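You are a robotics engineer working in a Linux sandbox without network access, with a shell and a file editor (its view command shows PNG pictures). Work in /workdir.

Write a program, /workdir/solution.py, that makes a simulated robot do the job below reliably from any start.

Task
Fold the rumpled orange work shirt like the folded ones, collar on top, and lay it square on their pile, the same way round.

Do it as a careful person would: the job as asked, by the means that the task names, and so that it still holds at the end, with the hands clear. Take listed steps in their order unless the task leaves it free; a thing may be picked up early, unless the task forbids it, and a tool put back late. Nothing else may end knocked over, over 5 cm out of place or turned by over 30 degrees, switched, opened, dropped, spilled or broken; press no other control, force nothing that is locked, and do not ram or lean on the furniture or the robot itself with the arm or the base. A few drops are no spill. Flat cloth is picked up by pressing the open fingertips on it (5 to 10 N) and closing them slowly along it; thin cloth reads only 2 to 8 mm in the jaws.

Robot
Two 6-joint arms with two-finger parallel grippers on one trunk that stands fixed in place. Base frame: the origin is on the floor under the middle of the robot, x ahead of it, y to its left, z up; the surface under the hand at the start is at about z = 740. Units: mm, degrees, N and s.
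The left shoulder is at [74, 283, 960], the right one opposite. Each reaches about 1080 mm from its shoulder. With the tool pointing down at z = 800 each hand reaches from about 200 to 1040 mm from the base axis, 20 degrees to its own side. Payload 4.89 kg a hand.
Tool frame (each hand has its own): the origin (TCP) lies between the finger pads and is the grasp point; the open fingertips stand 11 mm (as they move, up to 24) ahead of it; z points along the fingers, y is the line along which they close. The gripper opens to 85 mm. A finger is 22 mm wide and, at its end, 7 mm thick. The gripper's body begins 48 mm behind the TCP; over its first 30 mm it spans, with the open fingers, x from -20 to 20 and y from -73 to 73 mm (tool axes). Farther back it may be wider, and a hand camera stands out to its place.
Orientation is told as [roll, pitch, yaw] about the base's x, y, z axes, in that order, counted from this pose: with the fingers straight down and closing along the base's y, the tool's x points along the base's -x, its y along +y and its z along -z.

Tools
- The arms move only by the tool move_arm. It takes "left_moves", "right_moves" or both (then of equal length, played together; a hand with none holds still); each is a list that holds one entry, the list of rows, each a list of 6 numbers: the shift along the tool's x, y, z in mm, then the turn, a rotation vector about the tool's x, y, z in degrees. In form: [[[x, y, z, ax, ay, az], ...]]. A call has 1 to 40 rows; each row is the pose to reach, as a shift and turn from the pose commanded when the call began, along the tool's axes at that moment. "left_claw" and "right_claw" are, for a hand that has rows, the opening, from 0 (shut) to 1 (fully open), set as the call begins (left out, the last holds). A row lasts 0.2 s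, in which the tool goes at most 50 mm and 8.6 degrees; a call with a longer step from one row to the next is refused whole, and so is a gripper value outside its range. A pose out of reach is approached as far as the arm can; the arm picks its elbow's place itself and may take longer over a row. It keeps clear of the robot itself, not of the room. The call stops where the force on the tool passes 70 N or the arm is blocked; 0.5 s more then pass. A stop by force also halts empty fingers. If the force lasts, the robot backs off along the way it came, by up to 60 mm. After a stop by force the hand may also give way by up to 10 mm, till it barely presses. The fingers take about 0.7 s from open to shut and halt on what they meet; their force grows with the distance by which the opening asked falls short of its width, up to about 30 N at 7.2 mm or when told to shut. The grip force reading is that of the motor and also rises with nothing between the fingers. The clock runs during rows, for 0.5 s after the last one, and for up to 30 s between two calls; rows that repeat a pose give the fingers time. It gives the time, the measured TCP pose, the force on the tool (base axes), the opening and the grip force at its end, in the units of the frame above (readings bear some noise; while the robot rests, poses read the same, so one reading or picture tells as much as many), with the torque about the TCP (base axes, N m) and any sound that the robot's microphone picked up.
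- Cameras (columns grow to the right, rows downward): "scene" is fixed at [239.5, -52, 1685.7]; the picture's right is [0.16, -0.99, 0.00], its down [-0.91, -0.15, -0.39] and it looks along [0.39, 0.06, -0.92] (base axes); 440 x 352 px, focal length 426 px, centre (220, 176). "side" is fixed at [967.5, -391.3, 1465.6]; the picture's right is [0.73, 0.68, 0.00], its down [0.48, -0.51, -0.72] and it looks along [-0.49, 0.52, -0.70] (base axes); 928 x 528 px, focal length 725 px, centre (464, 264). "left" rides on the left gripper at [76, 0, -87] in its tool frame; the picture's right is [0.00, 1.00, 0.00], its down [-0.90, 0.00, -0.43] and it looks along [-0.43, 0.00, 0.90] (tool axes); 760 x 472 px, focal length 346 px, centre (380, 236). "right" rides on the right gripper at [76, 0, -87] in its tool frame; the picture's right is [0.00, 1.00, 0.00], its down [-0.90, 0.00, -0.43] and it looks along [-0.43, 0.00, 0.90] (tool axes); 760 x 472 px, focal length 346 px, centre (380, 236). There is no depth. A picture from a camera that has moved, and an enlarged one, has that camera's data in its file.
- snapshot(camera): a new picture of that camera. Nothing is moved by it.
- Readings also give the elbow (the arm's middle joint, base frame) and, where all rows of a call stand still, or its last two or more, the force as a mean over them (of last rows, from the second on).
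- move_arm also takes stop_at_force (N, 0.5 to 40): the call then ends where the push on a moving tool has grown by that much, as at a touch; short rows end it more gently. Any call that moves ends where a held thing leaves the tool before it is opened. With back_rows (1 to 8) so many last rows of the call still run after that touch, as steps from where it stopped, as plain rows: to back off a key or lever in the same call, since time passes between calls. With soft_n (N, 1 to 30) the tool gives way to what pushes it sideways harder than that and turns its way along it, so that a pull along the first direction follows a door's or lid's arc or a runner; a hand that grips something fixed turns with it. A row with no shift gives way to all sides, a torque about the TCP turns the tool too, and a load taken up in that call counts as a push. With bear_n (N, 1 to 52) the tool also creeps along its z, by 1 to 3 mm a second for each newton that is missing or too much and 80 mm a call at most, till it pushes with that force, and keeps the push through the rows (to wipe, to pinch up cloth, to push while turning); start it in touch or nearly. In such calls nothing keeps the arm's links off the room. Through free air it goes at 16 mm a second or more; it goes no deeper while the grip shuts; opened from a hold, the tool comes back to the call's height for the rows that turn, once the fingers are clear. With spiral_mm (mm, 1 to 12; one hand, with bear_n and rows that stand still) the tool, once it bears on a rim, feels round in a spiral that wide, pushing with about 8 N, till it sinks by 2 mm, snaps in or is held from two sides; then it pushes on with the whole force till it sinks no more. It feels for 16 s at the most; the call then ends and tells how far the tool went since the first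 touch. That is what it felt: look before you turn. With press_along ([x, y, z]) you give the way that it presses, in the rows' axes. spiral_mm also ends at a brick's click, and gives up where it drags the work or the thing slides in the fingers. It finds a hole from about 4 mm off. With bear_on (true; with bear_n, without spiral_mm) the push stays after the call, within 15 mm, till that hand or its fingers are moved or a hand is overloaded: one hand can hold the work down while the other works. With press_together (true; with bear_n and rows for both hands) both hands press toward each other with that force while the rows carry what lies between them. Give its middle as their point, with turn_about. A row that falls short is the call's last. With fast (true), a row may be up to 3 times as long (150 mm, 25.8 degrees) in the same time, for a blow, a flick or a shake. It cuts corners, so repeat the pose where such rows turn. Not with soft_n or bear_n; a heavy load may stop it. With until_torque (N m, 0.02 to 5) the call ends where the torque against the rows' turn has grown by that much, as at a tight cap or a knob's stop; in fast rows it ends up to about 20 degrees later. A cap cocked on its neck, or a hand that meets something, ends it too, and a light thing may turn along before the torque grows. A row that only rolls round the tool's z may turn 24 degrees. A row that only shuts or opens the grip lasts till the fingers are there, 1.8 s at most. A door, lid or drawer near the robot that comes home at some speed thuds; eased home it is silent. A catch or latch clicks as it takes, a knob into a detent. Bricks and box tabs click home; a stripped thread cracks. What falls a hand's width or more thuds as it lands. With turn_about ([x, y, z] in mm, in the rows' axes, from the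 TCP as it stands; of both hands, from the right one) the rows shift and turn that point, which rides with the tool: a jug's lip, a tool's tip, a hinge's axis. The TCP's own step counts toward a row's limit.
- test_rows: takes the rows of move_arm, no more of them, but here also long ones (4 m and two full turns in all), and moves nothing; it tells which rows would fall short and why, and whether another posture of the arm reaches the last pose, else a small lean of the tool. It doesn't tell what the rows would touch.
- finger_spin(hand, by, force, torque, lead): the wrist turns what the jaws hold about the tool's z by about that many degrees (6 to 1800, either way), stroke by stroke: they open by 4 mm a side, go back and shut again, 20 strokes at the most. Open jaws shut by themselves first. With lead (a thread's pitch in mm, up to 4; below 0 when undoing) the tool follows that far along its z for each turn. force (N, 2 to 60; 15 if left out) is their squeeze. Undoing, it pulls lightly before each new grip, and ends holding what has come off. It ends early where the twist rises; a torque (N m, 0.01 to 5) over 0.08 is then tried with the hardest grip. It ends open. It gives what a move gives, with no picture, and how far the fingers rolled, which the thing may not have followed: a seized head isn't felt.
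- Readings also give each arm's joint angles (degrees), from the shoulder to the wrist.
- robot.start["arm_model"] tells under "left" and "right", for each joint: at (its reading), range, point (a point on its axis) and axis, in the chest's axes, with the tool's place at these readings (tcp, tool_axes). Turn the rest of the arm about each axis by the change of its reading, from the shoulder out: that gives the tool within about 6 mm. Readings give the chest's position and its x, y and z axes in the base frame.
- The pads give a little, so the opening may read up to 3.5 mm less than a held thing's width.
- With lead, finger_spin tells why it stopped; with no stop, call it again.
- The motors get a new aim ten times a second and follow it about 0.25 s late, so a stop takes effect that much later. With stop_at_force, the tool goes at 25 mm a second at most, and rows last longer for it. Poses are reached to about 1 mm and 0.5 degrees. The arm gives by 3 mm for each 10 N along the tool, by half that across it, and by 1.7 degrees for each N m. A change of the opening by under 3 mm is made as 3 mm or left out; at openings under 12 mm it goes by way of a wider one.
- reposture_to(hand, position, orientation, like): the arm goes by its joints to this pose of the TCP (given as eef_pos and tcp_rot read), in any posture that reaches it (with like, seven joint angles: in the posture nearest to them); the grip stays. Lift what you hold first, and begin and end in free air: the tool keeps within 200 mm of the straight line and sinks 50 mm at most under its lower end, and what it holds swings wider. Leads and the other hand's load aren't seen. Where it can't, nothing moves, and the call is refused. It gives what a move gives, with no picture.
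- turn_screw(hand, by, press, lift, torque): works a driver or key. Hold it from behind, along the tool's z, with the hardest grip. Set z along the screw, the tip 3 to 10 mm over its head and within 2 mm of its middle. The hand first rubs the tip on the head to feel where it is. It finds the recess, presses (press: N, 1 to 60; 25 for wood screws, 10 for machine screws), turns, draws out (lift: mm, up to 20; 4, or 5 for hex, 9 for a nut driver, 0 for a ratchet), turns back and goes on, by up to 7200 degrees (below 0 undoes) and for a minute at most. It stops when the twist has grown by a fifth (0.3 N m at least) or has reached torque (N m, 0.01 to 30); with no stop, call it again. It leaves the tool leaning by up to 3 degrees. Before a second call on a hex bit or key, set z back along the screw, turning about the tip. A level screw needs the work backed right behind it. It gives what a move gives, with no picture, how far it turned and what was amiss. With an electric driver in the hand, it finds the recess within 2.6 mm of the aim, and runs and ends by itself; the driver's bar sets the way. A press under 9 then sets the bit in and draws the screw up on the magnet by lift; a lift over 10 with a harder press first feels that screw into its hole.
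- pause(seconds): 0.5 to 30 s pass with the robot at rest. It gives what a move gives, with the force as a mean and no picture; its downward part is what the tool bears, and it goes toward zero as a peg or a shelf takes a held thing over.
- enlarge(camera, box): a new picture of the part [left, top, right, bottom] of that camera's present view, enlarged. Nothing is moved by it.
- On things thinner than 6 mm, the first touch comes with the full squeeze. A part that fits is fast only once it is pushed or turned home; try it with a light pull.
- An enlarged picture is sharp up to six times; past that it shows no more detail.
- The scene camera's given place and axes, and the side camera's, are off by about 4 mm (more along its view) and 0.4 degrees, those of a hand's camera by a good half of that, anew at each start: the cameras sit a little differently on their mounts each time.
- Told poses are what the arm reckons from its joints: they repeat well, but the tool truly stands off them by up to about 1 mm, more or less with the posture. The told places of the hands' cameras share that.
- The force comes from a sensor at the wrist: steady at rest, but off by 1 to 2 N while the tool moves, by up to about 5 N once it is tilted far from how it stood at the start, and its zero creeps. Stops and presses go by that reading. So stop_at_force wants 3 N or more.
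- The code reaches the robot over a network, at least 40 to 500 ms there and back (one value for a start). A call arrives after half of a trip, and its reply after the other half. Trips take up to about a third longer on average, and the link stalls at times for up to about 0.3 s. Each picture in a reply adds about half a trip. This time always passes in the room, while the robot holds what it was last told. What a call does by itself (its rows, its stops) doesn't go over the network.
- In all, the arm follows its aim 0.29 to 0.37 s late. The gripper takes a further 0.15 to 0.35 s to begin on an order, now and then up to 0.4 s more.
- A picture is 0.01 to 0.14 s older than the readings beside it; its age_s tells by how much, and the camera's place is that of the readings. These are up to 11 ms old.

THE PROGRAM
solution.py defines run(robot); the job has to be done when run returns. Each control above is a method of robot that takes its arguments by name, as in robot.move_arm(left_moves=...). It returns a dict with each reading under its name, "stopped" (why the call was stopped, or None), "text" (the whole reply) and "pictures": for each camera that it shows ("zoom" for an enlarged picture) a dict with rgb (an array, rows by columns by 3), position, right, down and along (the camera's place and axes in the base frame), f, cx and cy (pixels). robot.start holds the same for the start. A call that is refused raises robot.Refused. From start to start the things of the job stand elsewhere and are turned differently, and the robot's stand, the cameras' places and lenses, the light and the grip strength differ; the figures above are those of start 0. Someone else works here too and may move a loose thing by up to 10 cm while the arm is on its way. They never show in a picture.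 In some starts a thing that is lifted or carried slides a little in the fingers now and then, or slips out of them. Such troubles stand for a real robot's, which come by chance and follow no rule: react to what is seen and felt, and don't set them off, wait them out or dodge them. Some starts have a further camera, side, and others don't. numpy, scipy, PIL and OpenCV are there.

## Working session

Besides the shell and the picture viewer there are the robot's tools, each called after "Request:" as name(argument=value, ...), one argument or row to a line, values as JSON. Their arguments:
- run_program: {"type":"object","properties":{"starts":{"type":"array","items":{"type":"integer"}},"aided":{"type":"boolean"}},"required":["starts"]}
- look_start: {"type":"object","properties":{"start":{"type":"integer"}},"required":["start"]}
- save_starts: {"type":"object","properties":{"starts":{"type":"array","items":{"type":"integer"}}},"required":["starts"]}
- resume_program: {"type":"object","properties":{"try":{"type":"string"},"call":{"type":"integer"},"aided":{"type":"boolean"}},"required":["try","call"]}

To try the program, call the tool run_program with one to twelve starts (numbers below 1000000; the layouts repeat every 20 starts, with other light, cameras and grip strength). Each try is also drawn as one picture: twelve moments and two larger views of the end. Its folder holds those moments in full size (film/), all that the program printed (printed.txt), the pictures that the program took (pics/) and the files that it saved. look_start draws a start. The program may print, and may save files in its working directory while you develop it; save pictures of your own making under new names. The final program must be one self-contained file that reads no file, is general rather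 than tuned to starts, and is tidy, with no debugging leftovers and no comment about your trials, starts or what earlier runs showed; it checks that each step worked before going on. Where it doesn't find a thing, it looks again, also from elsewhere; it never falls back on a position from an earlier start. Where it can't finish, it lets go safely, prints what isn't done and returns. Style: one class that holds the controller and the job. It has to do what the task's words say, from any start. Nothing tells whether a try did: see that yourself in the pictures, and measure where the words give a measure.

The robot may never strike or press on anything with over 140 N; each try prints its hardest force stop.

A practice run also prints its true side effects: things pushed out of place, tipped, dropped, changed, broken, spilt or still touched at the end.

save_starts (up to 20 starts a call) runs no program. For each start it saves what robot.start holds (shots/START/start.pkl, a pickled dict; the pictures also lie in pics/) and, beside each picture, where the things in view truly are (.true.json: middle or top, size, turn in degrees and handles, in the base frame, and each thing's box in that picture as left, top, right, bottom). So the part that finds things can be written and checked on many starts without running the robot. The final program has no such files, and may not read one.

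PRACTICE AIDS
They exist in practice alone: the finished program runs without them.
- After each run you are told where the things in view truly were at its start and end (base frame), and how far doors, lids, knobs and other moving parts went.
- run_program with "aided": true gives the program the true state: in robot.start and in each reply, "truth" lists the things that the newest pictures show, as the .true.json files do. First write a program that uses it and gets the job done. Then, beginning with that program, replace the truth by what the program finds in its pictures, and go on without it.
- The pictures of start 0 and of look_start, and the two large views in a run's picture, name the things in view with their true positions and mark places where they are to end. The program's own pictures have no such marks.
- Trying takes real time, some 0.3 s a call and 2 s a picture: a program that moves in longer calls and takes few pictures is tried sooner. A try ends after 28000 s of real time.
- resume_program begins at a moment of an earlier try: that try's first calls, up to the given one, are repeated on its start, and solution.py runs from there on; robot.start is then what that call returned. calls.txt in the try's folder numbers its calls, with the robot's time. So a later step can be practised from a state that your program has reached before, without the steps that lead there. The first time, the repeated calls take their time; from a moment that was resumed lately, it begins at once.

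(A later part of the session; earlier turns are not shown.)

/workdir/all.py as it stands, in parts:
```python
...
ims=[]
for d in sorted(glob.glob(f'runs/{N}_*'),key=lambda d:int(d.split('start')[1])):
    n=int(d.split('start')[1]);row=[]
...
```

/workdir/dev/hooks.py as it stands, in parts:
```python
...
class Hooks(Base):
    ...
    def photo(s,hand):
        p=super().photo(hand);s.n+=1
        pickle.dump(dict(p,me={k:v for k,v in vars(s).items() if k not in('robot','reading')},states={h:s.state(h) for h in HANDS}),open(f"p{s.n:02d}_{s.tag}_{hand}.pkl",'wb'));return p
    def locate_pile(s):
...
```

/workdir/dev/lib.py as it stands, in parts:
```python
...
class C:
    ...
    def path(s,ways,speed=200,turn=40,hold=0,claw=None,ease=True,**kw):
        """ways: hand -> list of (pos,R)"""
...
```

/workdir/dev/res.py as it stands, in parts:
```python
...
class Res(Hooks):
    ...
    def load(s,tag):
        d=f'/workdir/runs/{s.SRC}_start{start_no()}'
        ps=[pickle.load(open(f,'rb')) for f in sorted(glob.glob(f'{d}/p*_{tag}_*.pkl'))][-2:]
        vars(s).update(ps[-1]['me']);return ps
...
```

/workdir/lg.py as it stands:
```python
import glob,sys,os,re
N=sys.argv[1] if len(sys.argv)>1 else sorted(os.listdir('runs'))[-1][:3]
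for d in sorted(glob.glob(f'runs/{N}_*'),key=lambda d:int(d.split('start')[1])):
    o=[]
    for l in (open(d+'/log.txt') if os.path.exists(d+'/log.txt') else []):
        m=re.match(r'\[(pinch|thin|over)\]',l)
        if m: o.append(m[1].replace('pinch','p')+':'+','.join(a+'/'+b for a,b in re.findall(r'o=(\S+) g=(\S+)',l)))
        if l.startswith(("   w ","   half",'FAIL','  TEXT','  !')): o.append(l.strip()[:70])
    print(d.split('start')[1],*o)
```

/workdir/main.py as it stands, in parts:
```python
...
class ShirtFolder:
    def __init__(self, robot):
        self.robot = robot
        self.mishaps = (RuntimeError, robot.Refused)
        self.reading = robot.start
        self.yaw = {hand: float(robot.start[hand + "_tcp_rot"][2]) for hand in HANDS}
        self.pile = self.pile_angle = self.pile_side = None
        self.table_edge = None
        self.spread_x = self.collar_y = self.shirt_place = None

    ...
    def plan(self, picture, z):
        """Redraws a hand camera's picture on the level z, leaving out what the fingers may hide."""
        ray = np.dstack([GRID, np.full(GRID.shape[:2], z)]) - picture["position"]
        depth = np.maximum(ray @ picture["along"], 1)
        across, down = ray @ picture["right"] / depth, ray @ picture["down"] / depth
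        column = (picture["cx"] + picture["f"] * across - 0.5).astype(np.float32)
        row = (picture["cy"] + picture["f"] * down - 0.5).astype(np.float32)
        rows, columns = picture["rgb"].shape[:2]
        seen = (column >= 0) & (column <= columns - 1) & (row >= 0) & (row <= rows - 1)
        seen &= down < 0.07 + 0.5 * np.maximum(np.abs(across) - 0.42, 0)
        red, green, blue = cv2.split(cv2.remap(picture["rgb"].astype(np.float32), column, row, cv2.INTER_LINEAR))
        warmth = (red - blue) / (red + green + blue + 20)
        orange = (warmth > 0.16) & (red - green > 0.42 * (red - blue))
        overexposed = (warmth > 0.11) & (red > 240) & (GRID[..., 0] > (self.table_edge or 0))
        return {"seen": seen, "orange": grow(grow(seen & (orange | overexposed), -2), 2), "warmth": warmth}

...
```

Request:
run_program(
  starts=[401,404,406,409,412,414],
)

```text
start 401: the program ran to its end; ended at 385 s after 202 calls; force stops 0; side effects: none; picture: runs/038_start401/film.png
truly, at the start (base frame, mm): orange work shirt middle [612.0, 82.0, 759.0], its own corners (two of the hem, then the upper outer ends) [[912.0, 316.0, 742.0], [831.0, -168.0, 742.0], [540.0, -63.0, 741.0], [433.0, 269.0, 741.0]], the middle of its top edge [459.0, -54.0, 747.0], 52% lying open; folded work shirt middle [700.0, -436.0, 769.0], turned -92.0 degrees; folded work shirt middle [705.0, -435.0, 749.0], turned -94.0 degrees
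truly, at the end (base frame, mm): orange work shirt middle [744.0, 402.0, 753.0], its own corners (two of the hem, then the upper outer ends) [[454.0, 526.0, 742.0], [441.0, 246.0, 742.0], [845.0, 147.0, 742.0], [798.0, 419.0, 767.0]], the middle of its top edge [907.0, 365.0, 746.0], 55% lying open
Laying the shirt down to look again: slip
Laying the shirt down to look again: the arms would come too close to each other
Laying the shirt down to look again: the arms would come too close to each other
Laying the shirt down to look again: a pinch caught no cloth
Laying the shirt down to look again: a pinch caught no cloth
Laying the shirt down to look again: the arms would come too close to each other
Laying the shirt down to look again: the arms would come too close to each other
Laying the shirt down to look again: the arms would come too close to each other
Not done: the shirt lies on the table, not folded

start 404: the program ran to its end; ended at 119 s after 86 calls; force stops 0; side effects: work shirt on the floor; picture: runs/038_start404/film.png
truly, at the start (base frame, mm): orange work shirt middle [682.0, 51.0, 759.0], its own corners (two of the hem, then the upper outer ends) [[970.0, 299.0, 742.0], [912.0, -188.0, 742.0], [617.0, -97.0, 741.0], [494.0, 229.0, 741.0]], the middle of its top edge [535.0, -92.0, 747.0], 52% lying open; folded work shirt middle [737.0, -434.0, 769.0], turned -83.0 degrees; folded work shirt middle [740.0, -422.0, 749.0], turned -85.0 degrees
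truly, at the end (base frame, mm): orange work shirt middle [400.0, 494.0, 37.0], its own corners (two of the hem, then the upper outer ends) [[325.0, 560.0, 2.0], [245.0, 409.0, 6.0], [477.0, 494.0, 18.0], [498.0, 516.0, 1.0]], the middle of its top edge [477.0, 561.0, 2.0], 15% lying open
Laying the shirt down to look again: slip
Laying the shirt down to look again: the shirt is not in view
Laying the shirt down to look again: the shirt is not in view
Laying the shirt down to look again: the shirt is not in view
Laying the shirt down to look again: the shirt is not in view
Laying the shirt down to look again: the shirt is not in view
Laying the shirt down to look again: the shirt is not in view
Laying the shirt down to look again: the shirt is not in view
Laying the shirt down to look again: the shirt is not in view
Laying the shirt down to look again: the shirt is not in view
Laying the shirt down to look again: the shirt is not in view
Laying the shirt down to look again: the shirt is not in view
Not done: the shirt lies on the table, not folded

start 406: the program ran to its end; ended at 312 s after 166 calls; force stops 0; side effects: none; picture: runs/038_start406/film.png
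truly, at the start (base frame, mm): orange work shirt middle [597.0, 43.0, 759.0], its own corners (two of the hem, then the upper outer ends) [[930.0, 227.0, 742.0], [775.0, -238.0, 742.0], [504.0, -89.0, 741.0], [449.0, 255.0, 741.0]], the middle of its top edge [425.0, -68.0, 747.0], 52% lying open; folded work shirt middle [628.0, -426.0, 769.0], turned -88.0 degrees; folded work shirt middle [634.0, -420.0, 749.0], turned -91.0 degrees
truly, at the end (base frame, mm): orange work shirt middle [625.0, 326.0, 753.0], its own corners (two of the hem, then the upper outer ends) [[705.0, 41.0, 742.0], [536.0, 42.0, 745.0], [467.0, 441.0, 747.0], [706.0, 260.0, 778.0]], the middle of its top edge [670.0, 596.0, 770.0], 45% lying open
Laying the shirt down to look again: slip
Laying the shirt down to look again: a hem corner is no longer where it was
Laying the shirt down to look again: a hem corner is no longer where it was
Laying the shirt down to look again: a hem corner is no longer where it was
Laying the shirt down to look again: a hem corner is no longer where it was
Laying the shirt down to look again: a hem corner is no longer where it was
Laying the shirt down to look again: a hem corner is no longer where it was
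Laying the shirt down to look again: a hem corner is no longer where it was
Not done: the shirt lies on the table, not folded

start 409: the program ran to its end; ended at 254 s after 159 calls; force stops 0; side effects: none; picture: runs/038_start409/film.png
truly, at the start (base frame, mm): orange work shirt middle [469.0, 8.0, 759.0], its own corners (two of the hem, then the upper outer ends) [[781.0, 225.0, 742.0], [674.0, -253.0, 742.0], [389.0, -133.0, 741.0], [300.0, 204.0, 741.0]], the middle of its top edge [308.0, -119.0, 747.0], 52% lying open; folded work shirt middle [417.0, -514.0, 769.0], turned -92.0 degrees; folded work shirt middle [422.0, -512.0, 749.0], turned -94.0 degrees
truly, at the end (base frame, mm): orange work shirt middle [609.0, 304.0, 750.0], its own corners (two of the hem, then the upper outer ends) [[814.0, 219.0, 742.0], [701.0, 599.0, 769.0], [378.0, 485.0, 761.0], [628.0, -51.0, 741.0]], the middle of its top edge [376.0, 200.0, 742.0], 63% lying open
Laying the shirt down to look again: slip
Laying the shirt down to look again: a hem corner is no longer where it was
Laying the shirt down to look again: a hem corner is no longer where it was
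Laying the shirt down to look again: a hem corner is no longer where it was
Laying the shirt down to look again: a hem corner is no longer where it was
Laying the shirt down to look again: a hem corner is no longer where it was
Laying the shirt down to look again: a hem corner is no longer where it was
Laying the shirt down to look again: a hem corner is no longer where it was
Not done: the shirt lies on the table, not folded

start 412: the program ran to its end; ended at 218 s after 119 calls; force stops 0; side effects: none; picture: runs/038_start412/film.png
truly, at the start (base frame, mm): orange work shirt middle [613.0, 48.0, 759.0], its own corners (two of the hem, then the upper outer ends) [[825.0, 363.0, 742.0], [899.0, -122.0, 742.0], [590.0, -113.0, 741.0], [385.0, 169.0, 741.0]], the middle of its top edge [510.0, -129.0, 747.0], 52% lying open; folded work shirt middle [629.0, -480.0, 769.0], turned -74.0 degrees; folded work shirt middle [629.0, -474.0, 749.0], turned -77.0 degrees
truly, at the end (base frame, mm): orange work shirt middle [656.0, 377.0, 756.0], its own corners (two of the hem, then the upper outer ends) [[583.0, 181.0, 749.0], [457.0, 458.0, 744.0], [765.0, 295.0, 784.0], [678.0, 133.0, 741.0]], the middle of its top edge [693.0, 237.0, 761.0], 31% lying open
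Laying the shirt down to look again: slip
Laying the shirt down to look again: the arms would come too close to each other
Laying the shirt down to look again: the arms would come too close to each other
Laying the shirt down to look again: the arms would come too close to each other
Laying the shirt down to look again: the arms would come too close to each other
Laying the shirt down to look again: the arms would come too close to each other
Laying the shirt down to look again: the arms would come too close to each other
Laying the shirt down to look again: the arms would come too close to each other
Laying the shirt down to look again: the arms would come too close to each other
Not done: the shirt lies on the table, not folded

start 414: the program ran to its end; ended at 541 s after 244 calls; force stops 0; side effects: none; picture: runs/038_start414/film.png
truly, at the start (base frame, mm): orange work shirt middle [545.0, 156.0, 759.0], its own corners (two of the hem, then the upper outer ends) [[838.0, 399.0, 742.0], [771.0, -87.0, 742.0], [478.0, 9.0, 741.0], [360.0, 337.0, 741.0]], the middle of its top edge [396.0, 16.0, 747.0], 52% lying open; folded work shirt middle [575.0, -339.0, 769.0], turned -84.0 degrees; folded work shirt middle [578.0, -329.0, 749.0], turned -86.0 degrees
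truly, at the end (base frame, mm): orange work shirt middle [662.0, 316.0, 755.0], its own corners (two of the hem, then the upper outer ends) [[787.0, 331.0, 742.0], [784.0, 172.0, 747.0], [711.0, 90.0, 741.0], [444.0, 468.0, 759.0]], the middle of its top edge [507.0, 197.0, 742.0], 45% lying open
Laying the shirt down to look again: slip
Laying the shirt down to look again: the arms would come too close to each other
Not done: the shirt lies on the table, not folded
```

```bash
cd /workdir && python3 lg.py | cut -c1-900; cat chain.py
```

```text
401 p:4.4/22,3.9/21 half 214 ! SLIP ! loose [([984.0, 34.0], -67), ([772.0, -56.0], -67)] p:7.3/11,5.2/13 half 228 ! loose [([846.0, 34.0], -100), ([590.0, 78.0], -100)] p:3.9/21,4.7/13 ! loose [([846.0, 58.0], -93), ([588.0, 70.0], -93)] p:4.7/22,3.6/21 ! loose [([916.0, 184.0], -28), ([808.0, -20.0], -28)] p:3.6/14,2.9/16 half 148 ! loose [([890.0, 158.0], -99), ([636.0, 200.0], -99)] ! loose [([890.0, 154.0], -100), ([644.0, 196.0], -100)] ! loose [([890.0, 192.0], -96), ([580.0, 226.0], -96)] p:4.4/21,2.9/22 half 158 thin:2.3/16,3.6/21 p:4.4/22,3.1/22 half 239 ! loose [([882.0, 182.0], -98), ([462.0, 244.0], -98)] ! loose [([884.0, 184.0], -98), ([466.0, 244.0], -98)] ! loose [([884.0, 184.0], -98), ([460.0, 246.0], -98)]
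404 p:4.8/23,3.7/23 half 224 ! SLIP
406 p:4.8/22,3.7/22 half 217 p:5.9/12,4.1/23 ! SLIP ! loose [([894.0, 150.0], -11), ([848.0, -78.0], -11)] thin:2.2/15,3.3/23 p:3.3/23,3.3/23 half 122 p:4.8/23,3.3/22 half 241 ! loose [([856.0, 274.0], -64), ([646.0, 172.0], -64)] p:4.8/23,4.4/21 half 122
409 p:3.1/22,5.9/12 half 219 p:7.6/12,3.9/22 ! SLIP ! loose [([470.0, 176.0], -24), ([368.0, -52.0], -24)] p:2.8/22,5.9/22 half 185 p:5.9/17,7.3/12 half 193 ! loose [([818.0, 234.0], -71), ([520.0, 132.0], -71)] p:5.9/12,4.8/22 half 175
412 p:4.1/21,4.1/21 half 217 p:4.8/21,4.8/21 half 312 w 262 p:6.8/17,8.2/17 ! SLIP ! loose [([864.0, 364.0], -42), ([710.0, 190.0], -42)] p:5.1/12,4.1/21 half 117 ! loose [([772.0, 256.0], -99), ([540.0, 294.0], -99)] ! loose [([772.0, 256.0], -99), ([540.0, 294.0], -99)] ! loose [([772.0, 258.0], -97), ([542.0, 288.0], -97)] ! loose [([772.0, 256.0], -98), ([542.0, 290.0], -98)] ! loose [([768.0, 266.0], -98), ([538.0, 300.0], -98)] ! loose [([768.0, 266.0], -98), ([538.0, 300.0], -98)] ! loose [([772.0, 256.0], -99), ([540.0, 292.0], -99)] ! loose [([772.0, 256.0], -98), ([542.0, 288.0], -98)]
414 p:3.2/32,4.0/32 half 218 p:6.4/19,4.0/32 half 313 w 259 p:5.6/24,6.4/24 ! SLIP ! loose [([478.0, 312.0], -26), ([376.0, 104.0], -26)] p:4.0/32,3.5/32 half 157 ! loose [([850.0, 144.0], -99), ([610.0, 180.0], -99)] p:4.5/32,4.0/11 half 123 ! loose [([738.0, 90.0], -100), ([484.0, 134.0], -100)] p:3.5/32,4.8/32 ! loose [([866.0, 178.0], -39), ([710.0, -14.0], -39)] p:3.5/12,4.0/31 half 222 ! loose [([842.0, 248.0], -65), ([630.0, 148.0], -65)] p:3.2/13,3.2/32 half 139 ! loose [([724.0, -32.0], -91), ([450.0, -26.0], -91)] p:3.2/32,3.5/32 half 139 ! loose [([698.0, -4.0], -85), ([460.0, -26.0], -85)] p:3.2/32,3.5/32 half 117 p:4.0/12,4.0/32 half 235 ! loose [([732.0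, 174.0], -37), ([584.0, -20.0], -37)] p:3.2/32,3.2/31 half 129
import numpy as np
def sim(L,rows,k=3.5,lag=0.1,mu=0.8,n=20,T=None,dt=0.001,rec=False):
    """rows: (B,R,2) hand aims each 0.2 s (first = start); L,k,lag: (B,)"""
    rows=np.asarray(rows,float);B,R,_=rows.shape
    L,k,lag=[np.broadcast_to(np.asarray(q,float),(B,)) for q in(L,k,lag)]
    x=np.repeat(rows[:,:1],n+1,1);x[:,:,1]-=np.arange(n+1)*L[:,None]/n;v=x*0;h=rows[:,0].copy();out=[]
    w=np.ones(n+1);w[0]=0;l0=(L/n)[:,None]
    td=np.full((B,4),np.nan);far=np.full(B,-1e9);low=np.full(B,1e9)
    for i in range(int((T or (R-1)*.2+.5)/dt)):
        t=i*dt/.2;j=min(int(t),R-1);f=t-j;g=rows[:,j]*(1-f)+rows[:,min(j+1,R-1)]*f if j<R-1 else rows[:,-1]
        h+=(g-h)*(dt/lag)[:,None]
        tg=np.gradient(x,axis=1);tg/=np.linalg.norm(tg,axis=2,keepdims=True)+1e-9;nr=tg[...,::-1]*[1,-1]
        vn=(v*nr).sum(2,keepdims=True);v-=nr*vn*np.abs(vn)*(k[:,None,None]*1e-3*dt)
        v[...,1]-=9810*dt;v*=1-.15*dt;x0=x;x=x+v*dt;x[:,0]=h
        for o in(0,1,0,1):
            a=slice(o,n,2);b=slice(o+1,n+1,2);d=x[:,b]-x[:,a];l=np.sqrt((d*d).sum(2));c=d*((l-l0)/l/(w[a]+w[b]))[...,None]
            x[:,a]+=c*w[a,None];x[:,b]-=c*w[b,None]
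        p=np.minimum(x[...,1],0);dx=x[...,0]-x0[...,0]
        new=(p.min(1)<0)&np.isnan(td[:,0])
        if new.any():
            d=x[new,-1]-x[new,-4];td[new]=np.c_[np.full(new.sum(),i*dt),x[new,-1,0],np.degrees(np.arctan2(d[:,0],-d[:,1])),v[new,-1,0]]
        x[...,0]-=np.clip(dx,mu*p,-mu*p);x[...,1]-=p
        v=(x-x0)/dt;low=np.where(v[:,-1,0]>300,np.minimum(low,x[...,1].min(1)),low);far=np.maximum(far,x[:,-1,0])
        if rec and i%int(.1/dt)==0: out.append(np.c_[np.full(B,i*dt),h,x[:,-1]])
    return dict(td=td,x=x,out=np.array(out),far=far,low=low,short=L-np.linalg.norm(x[:,-1]-x[:,0],axis=1))
def timed(keys):
    T=np.cumsum([k[0] for k in keys]);V=np.array([k[1:] for k in keys],float);ts=np.arange(0,T[-1]+0.19,0.2)
    return np.stack([np.interp(ts,T,V[:,i]) for i in range(2)],1)
if __name__=='__main__':
    np.set_printoptions(precision=1,suppress=True,linewidth=170)
    for st in(280,210):
        ks=[2,3,4,3,3];lg=[.1,.1,.1,.04,.2]
        r=sim(337,[timed([(0,-st,430),(.4,0,430)])]*5,ks,lg,T=2.2,rec=True)
        for b in range(5): print(st,ks[b],lg[b],r['out'][3:,b,3].round().astype(int))
        print(r['out'][3:,1,4].round().astype(int))
    r=sim(337,[timed([(0,-230,400),(.4,-40,380),(.2,-30,290),(.2,-70,160),(.2,-110,70),(.6,-178,25)])],3);print(r['td'],r['short'])
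    r=sim(682,[timed([(0,-280,770),(.6,0,740),(.2,0,700),(.2,-15,620),(.4,-70,510),(2,-550,35),(.4,-574,16)])],3);print(r['td'],r['short'])
```

```bash
cd /workdir && cat > seq.py <<'E'
# overview sequences: python3 seq.py run ncols
import cv2,numpy as np,glob,sys,os,pickle
import main as S
N=sys.argv[1] if sys.argv[1]!='-' else sorted(os.listdir('runs'))[-1][:3];K=int(sys.argv[2]);rows=[]
X,Y=np.meshgrid(np.arange(1120,220,-4.5),np.arange(800,-320,-4.5),indexing='ij');P=np.dstack([X,Y,X*0+744])
def top(p):
    r=P-p['position'];d=np.maximum(r@p['along'],1);a,b=r@p['right']/d,r@p['down']/d
    im=cv2.remap(p['rgb'],(p['cx']+p['f']*a).astype('f4'),(p['cy']+p['f']*b).astype('f4'),1)
    im[b>.07+.5*np.maximum(abs(a)-.42,0)]=0;return im
for d in sorted(glob.glob(f'runs/{N}_*')):
    fs=sorted(glob.glob(d+'/p*_flat_*pkl')+glob.glob(d+'/p*_strip_*pkl'),key=lambda f:int(os.path.basename(f)[1:].split('_')[0]));row=[]
    for k in range(K):
        im=np.zeros(P.shape,np.uint8)
        if 2*k+1<len(fs):
            l,r=[pickle.load(open(f,'rb')) for f in fs[2*k:2*k+2]];a,b=top(l),top(r)
            im=np.where(((Y>l['me']['shirt_place'][1])&a.any(2)|~b.any(2))[...,None],a,b).copy()
        cv2.putText(im,d.split('start')[1]+f' {k}',(2,14),0,.45,(255,255,255),1);row.append(im)
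    rows.append(np.hstack(row))
cv2.imwrite('m.png',np.vstack(rows)[...,::-1])
E
python3 seq.py 038 7
```

```text
Traceback (most recent call last):
  File "/workdir/seq.py", line 15, in <module>
    l,r=[pickle.load(open(f,'rb')) for f in fs[2*k:2*k+2]];a,b=top(l),top(r)
         ~~~~~~~~~~~^^^^^^^^^^^^^^
AttributeError: Can't get attribute 'Refused' on <module '__main__' from '/workdir/seq.py'>
```

View /workdir/m.png

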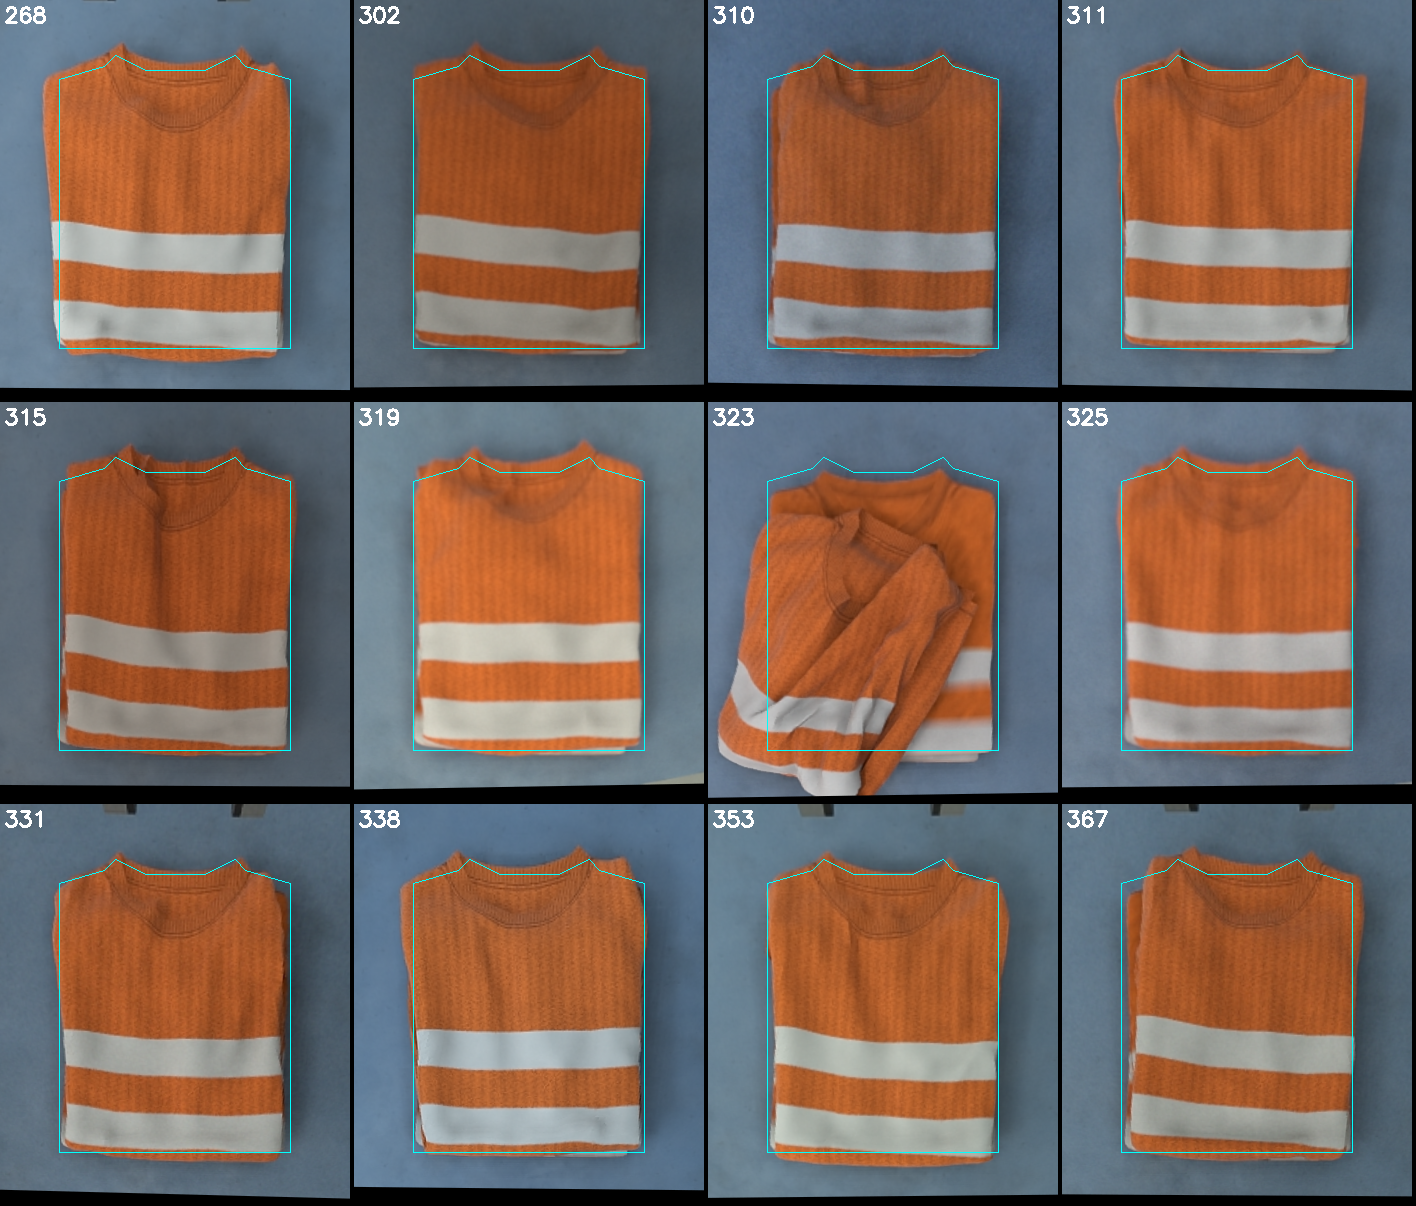

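```bash
cd /workdir && sed -i "s/not in('robot','reading')/not in('robot','reading','mishaps')/" dev/hooks.py && sed -i 's/^import main as S/import main as S\nclass Refused(Exception): pass/' seq.py && rm m.png && python3 seq.py 038 7
```

```text
(no output)
```

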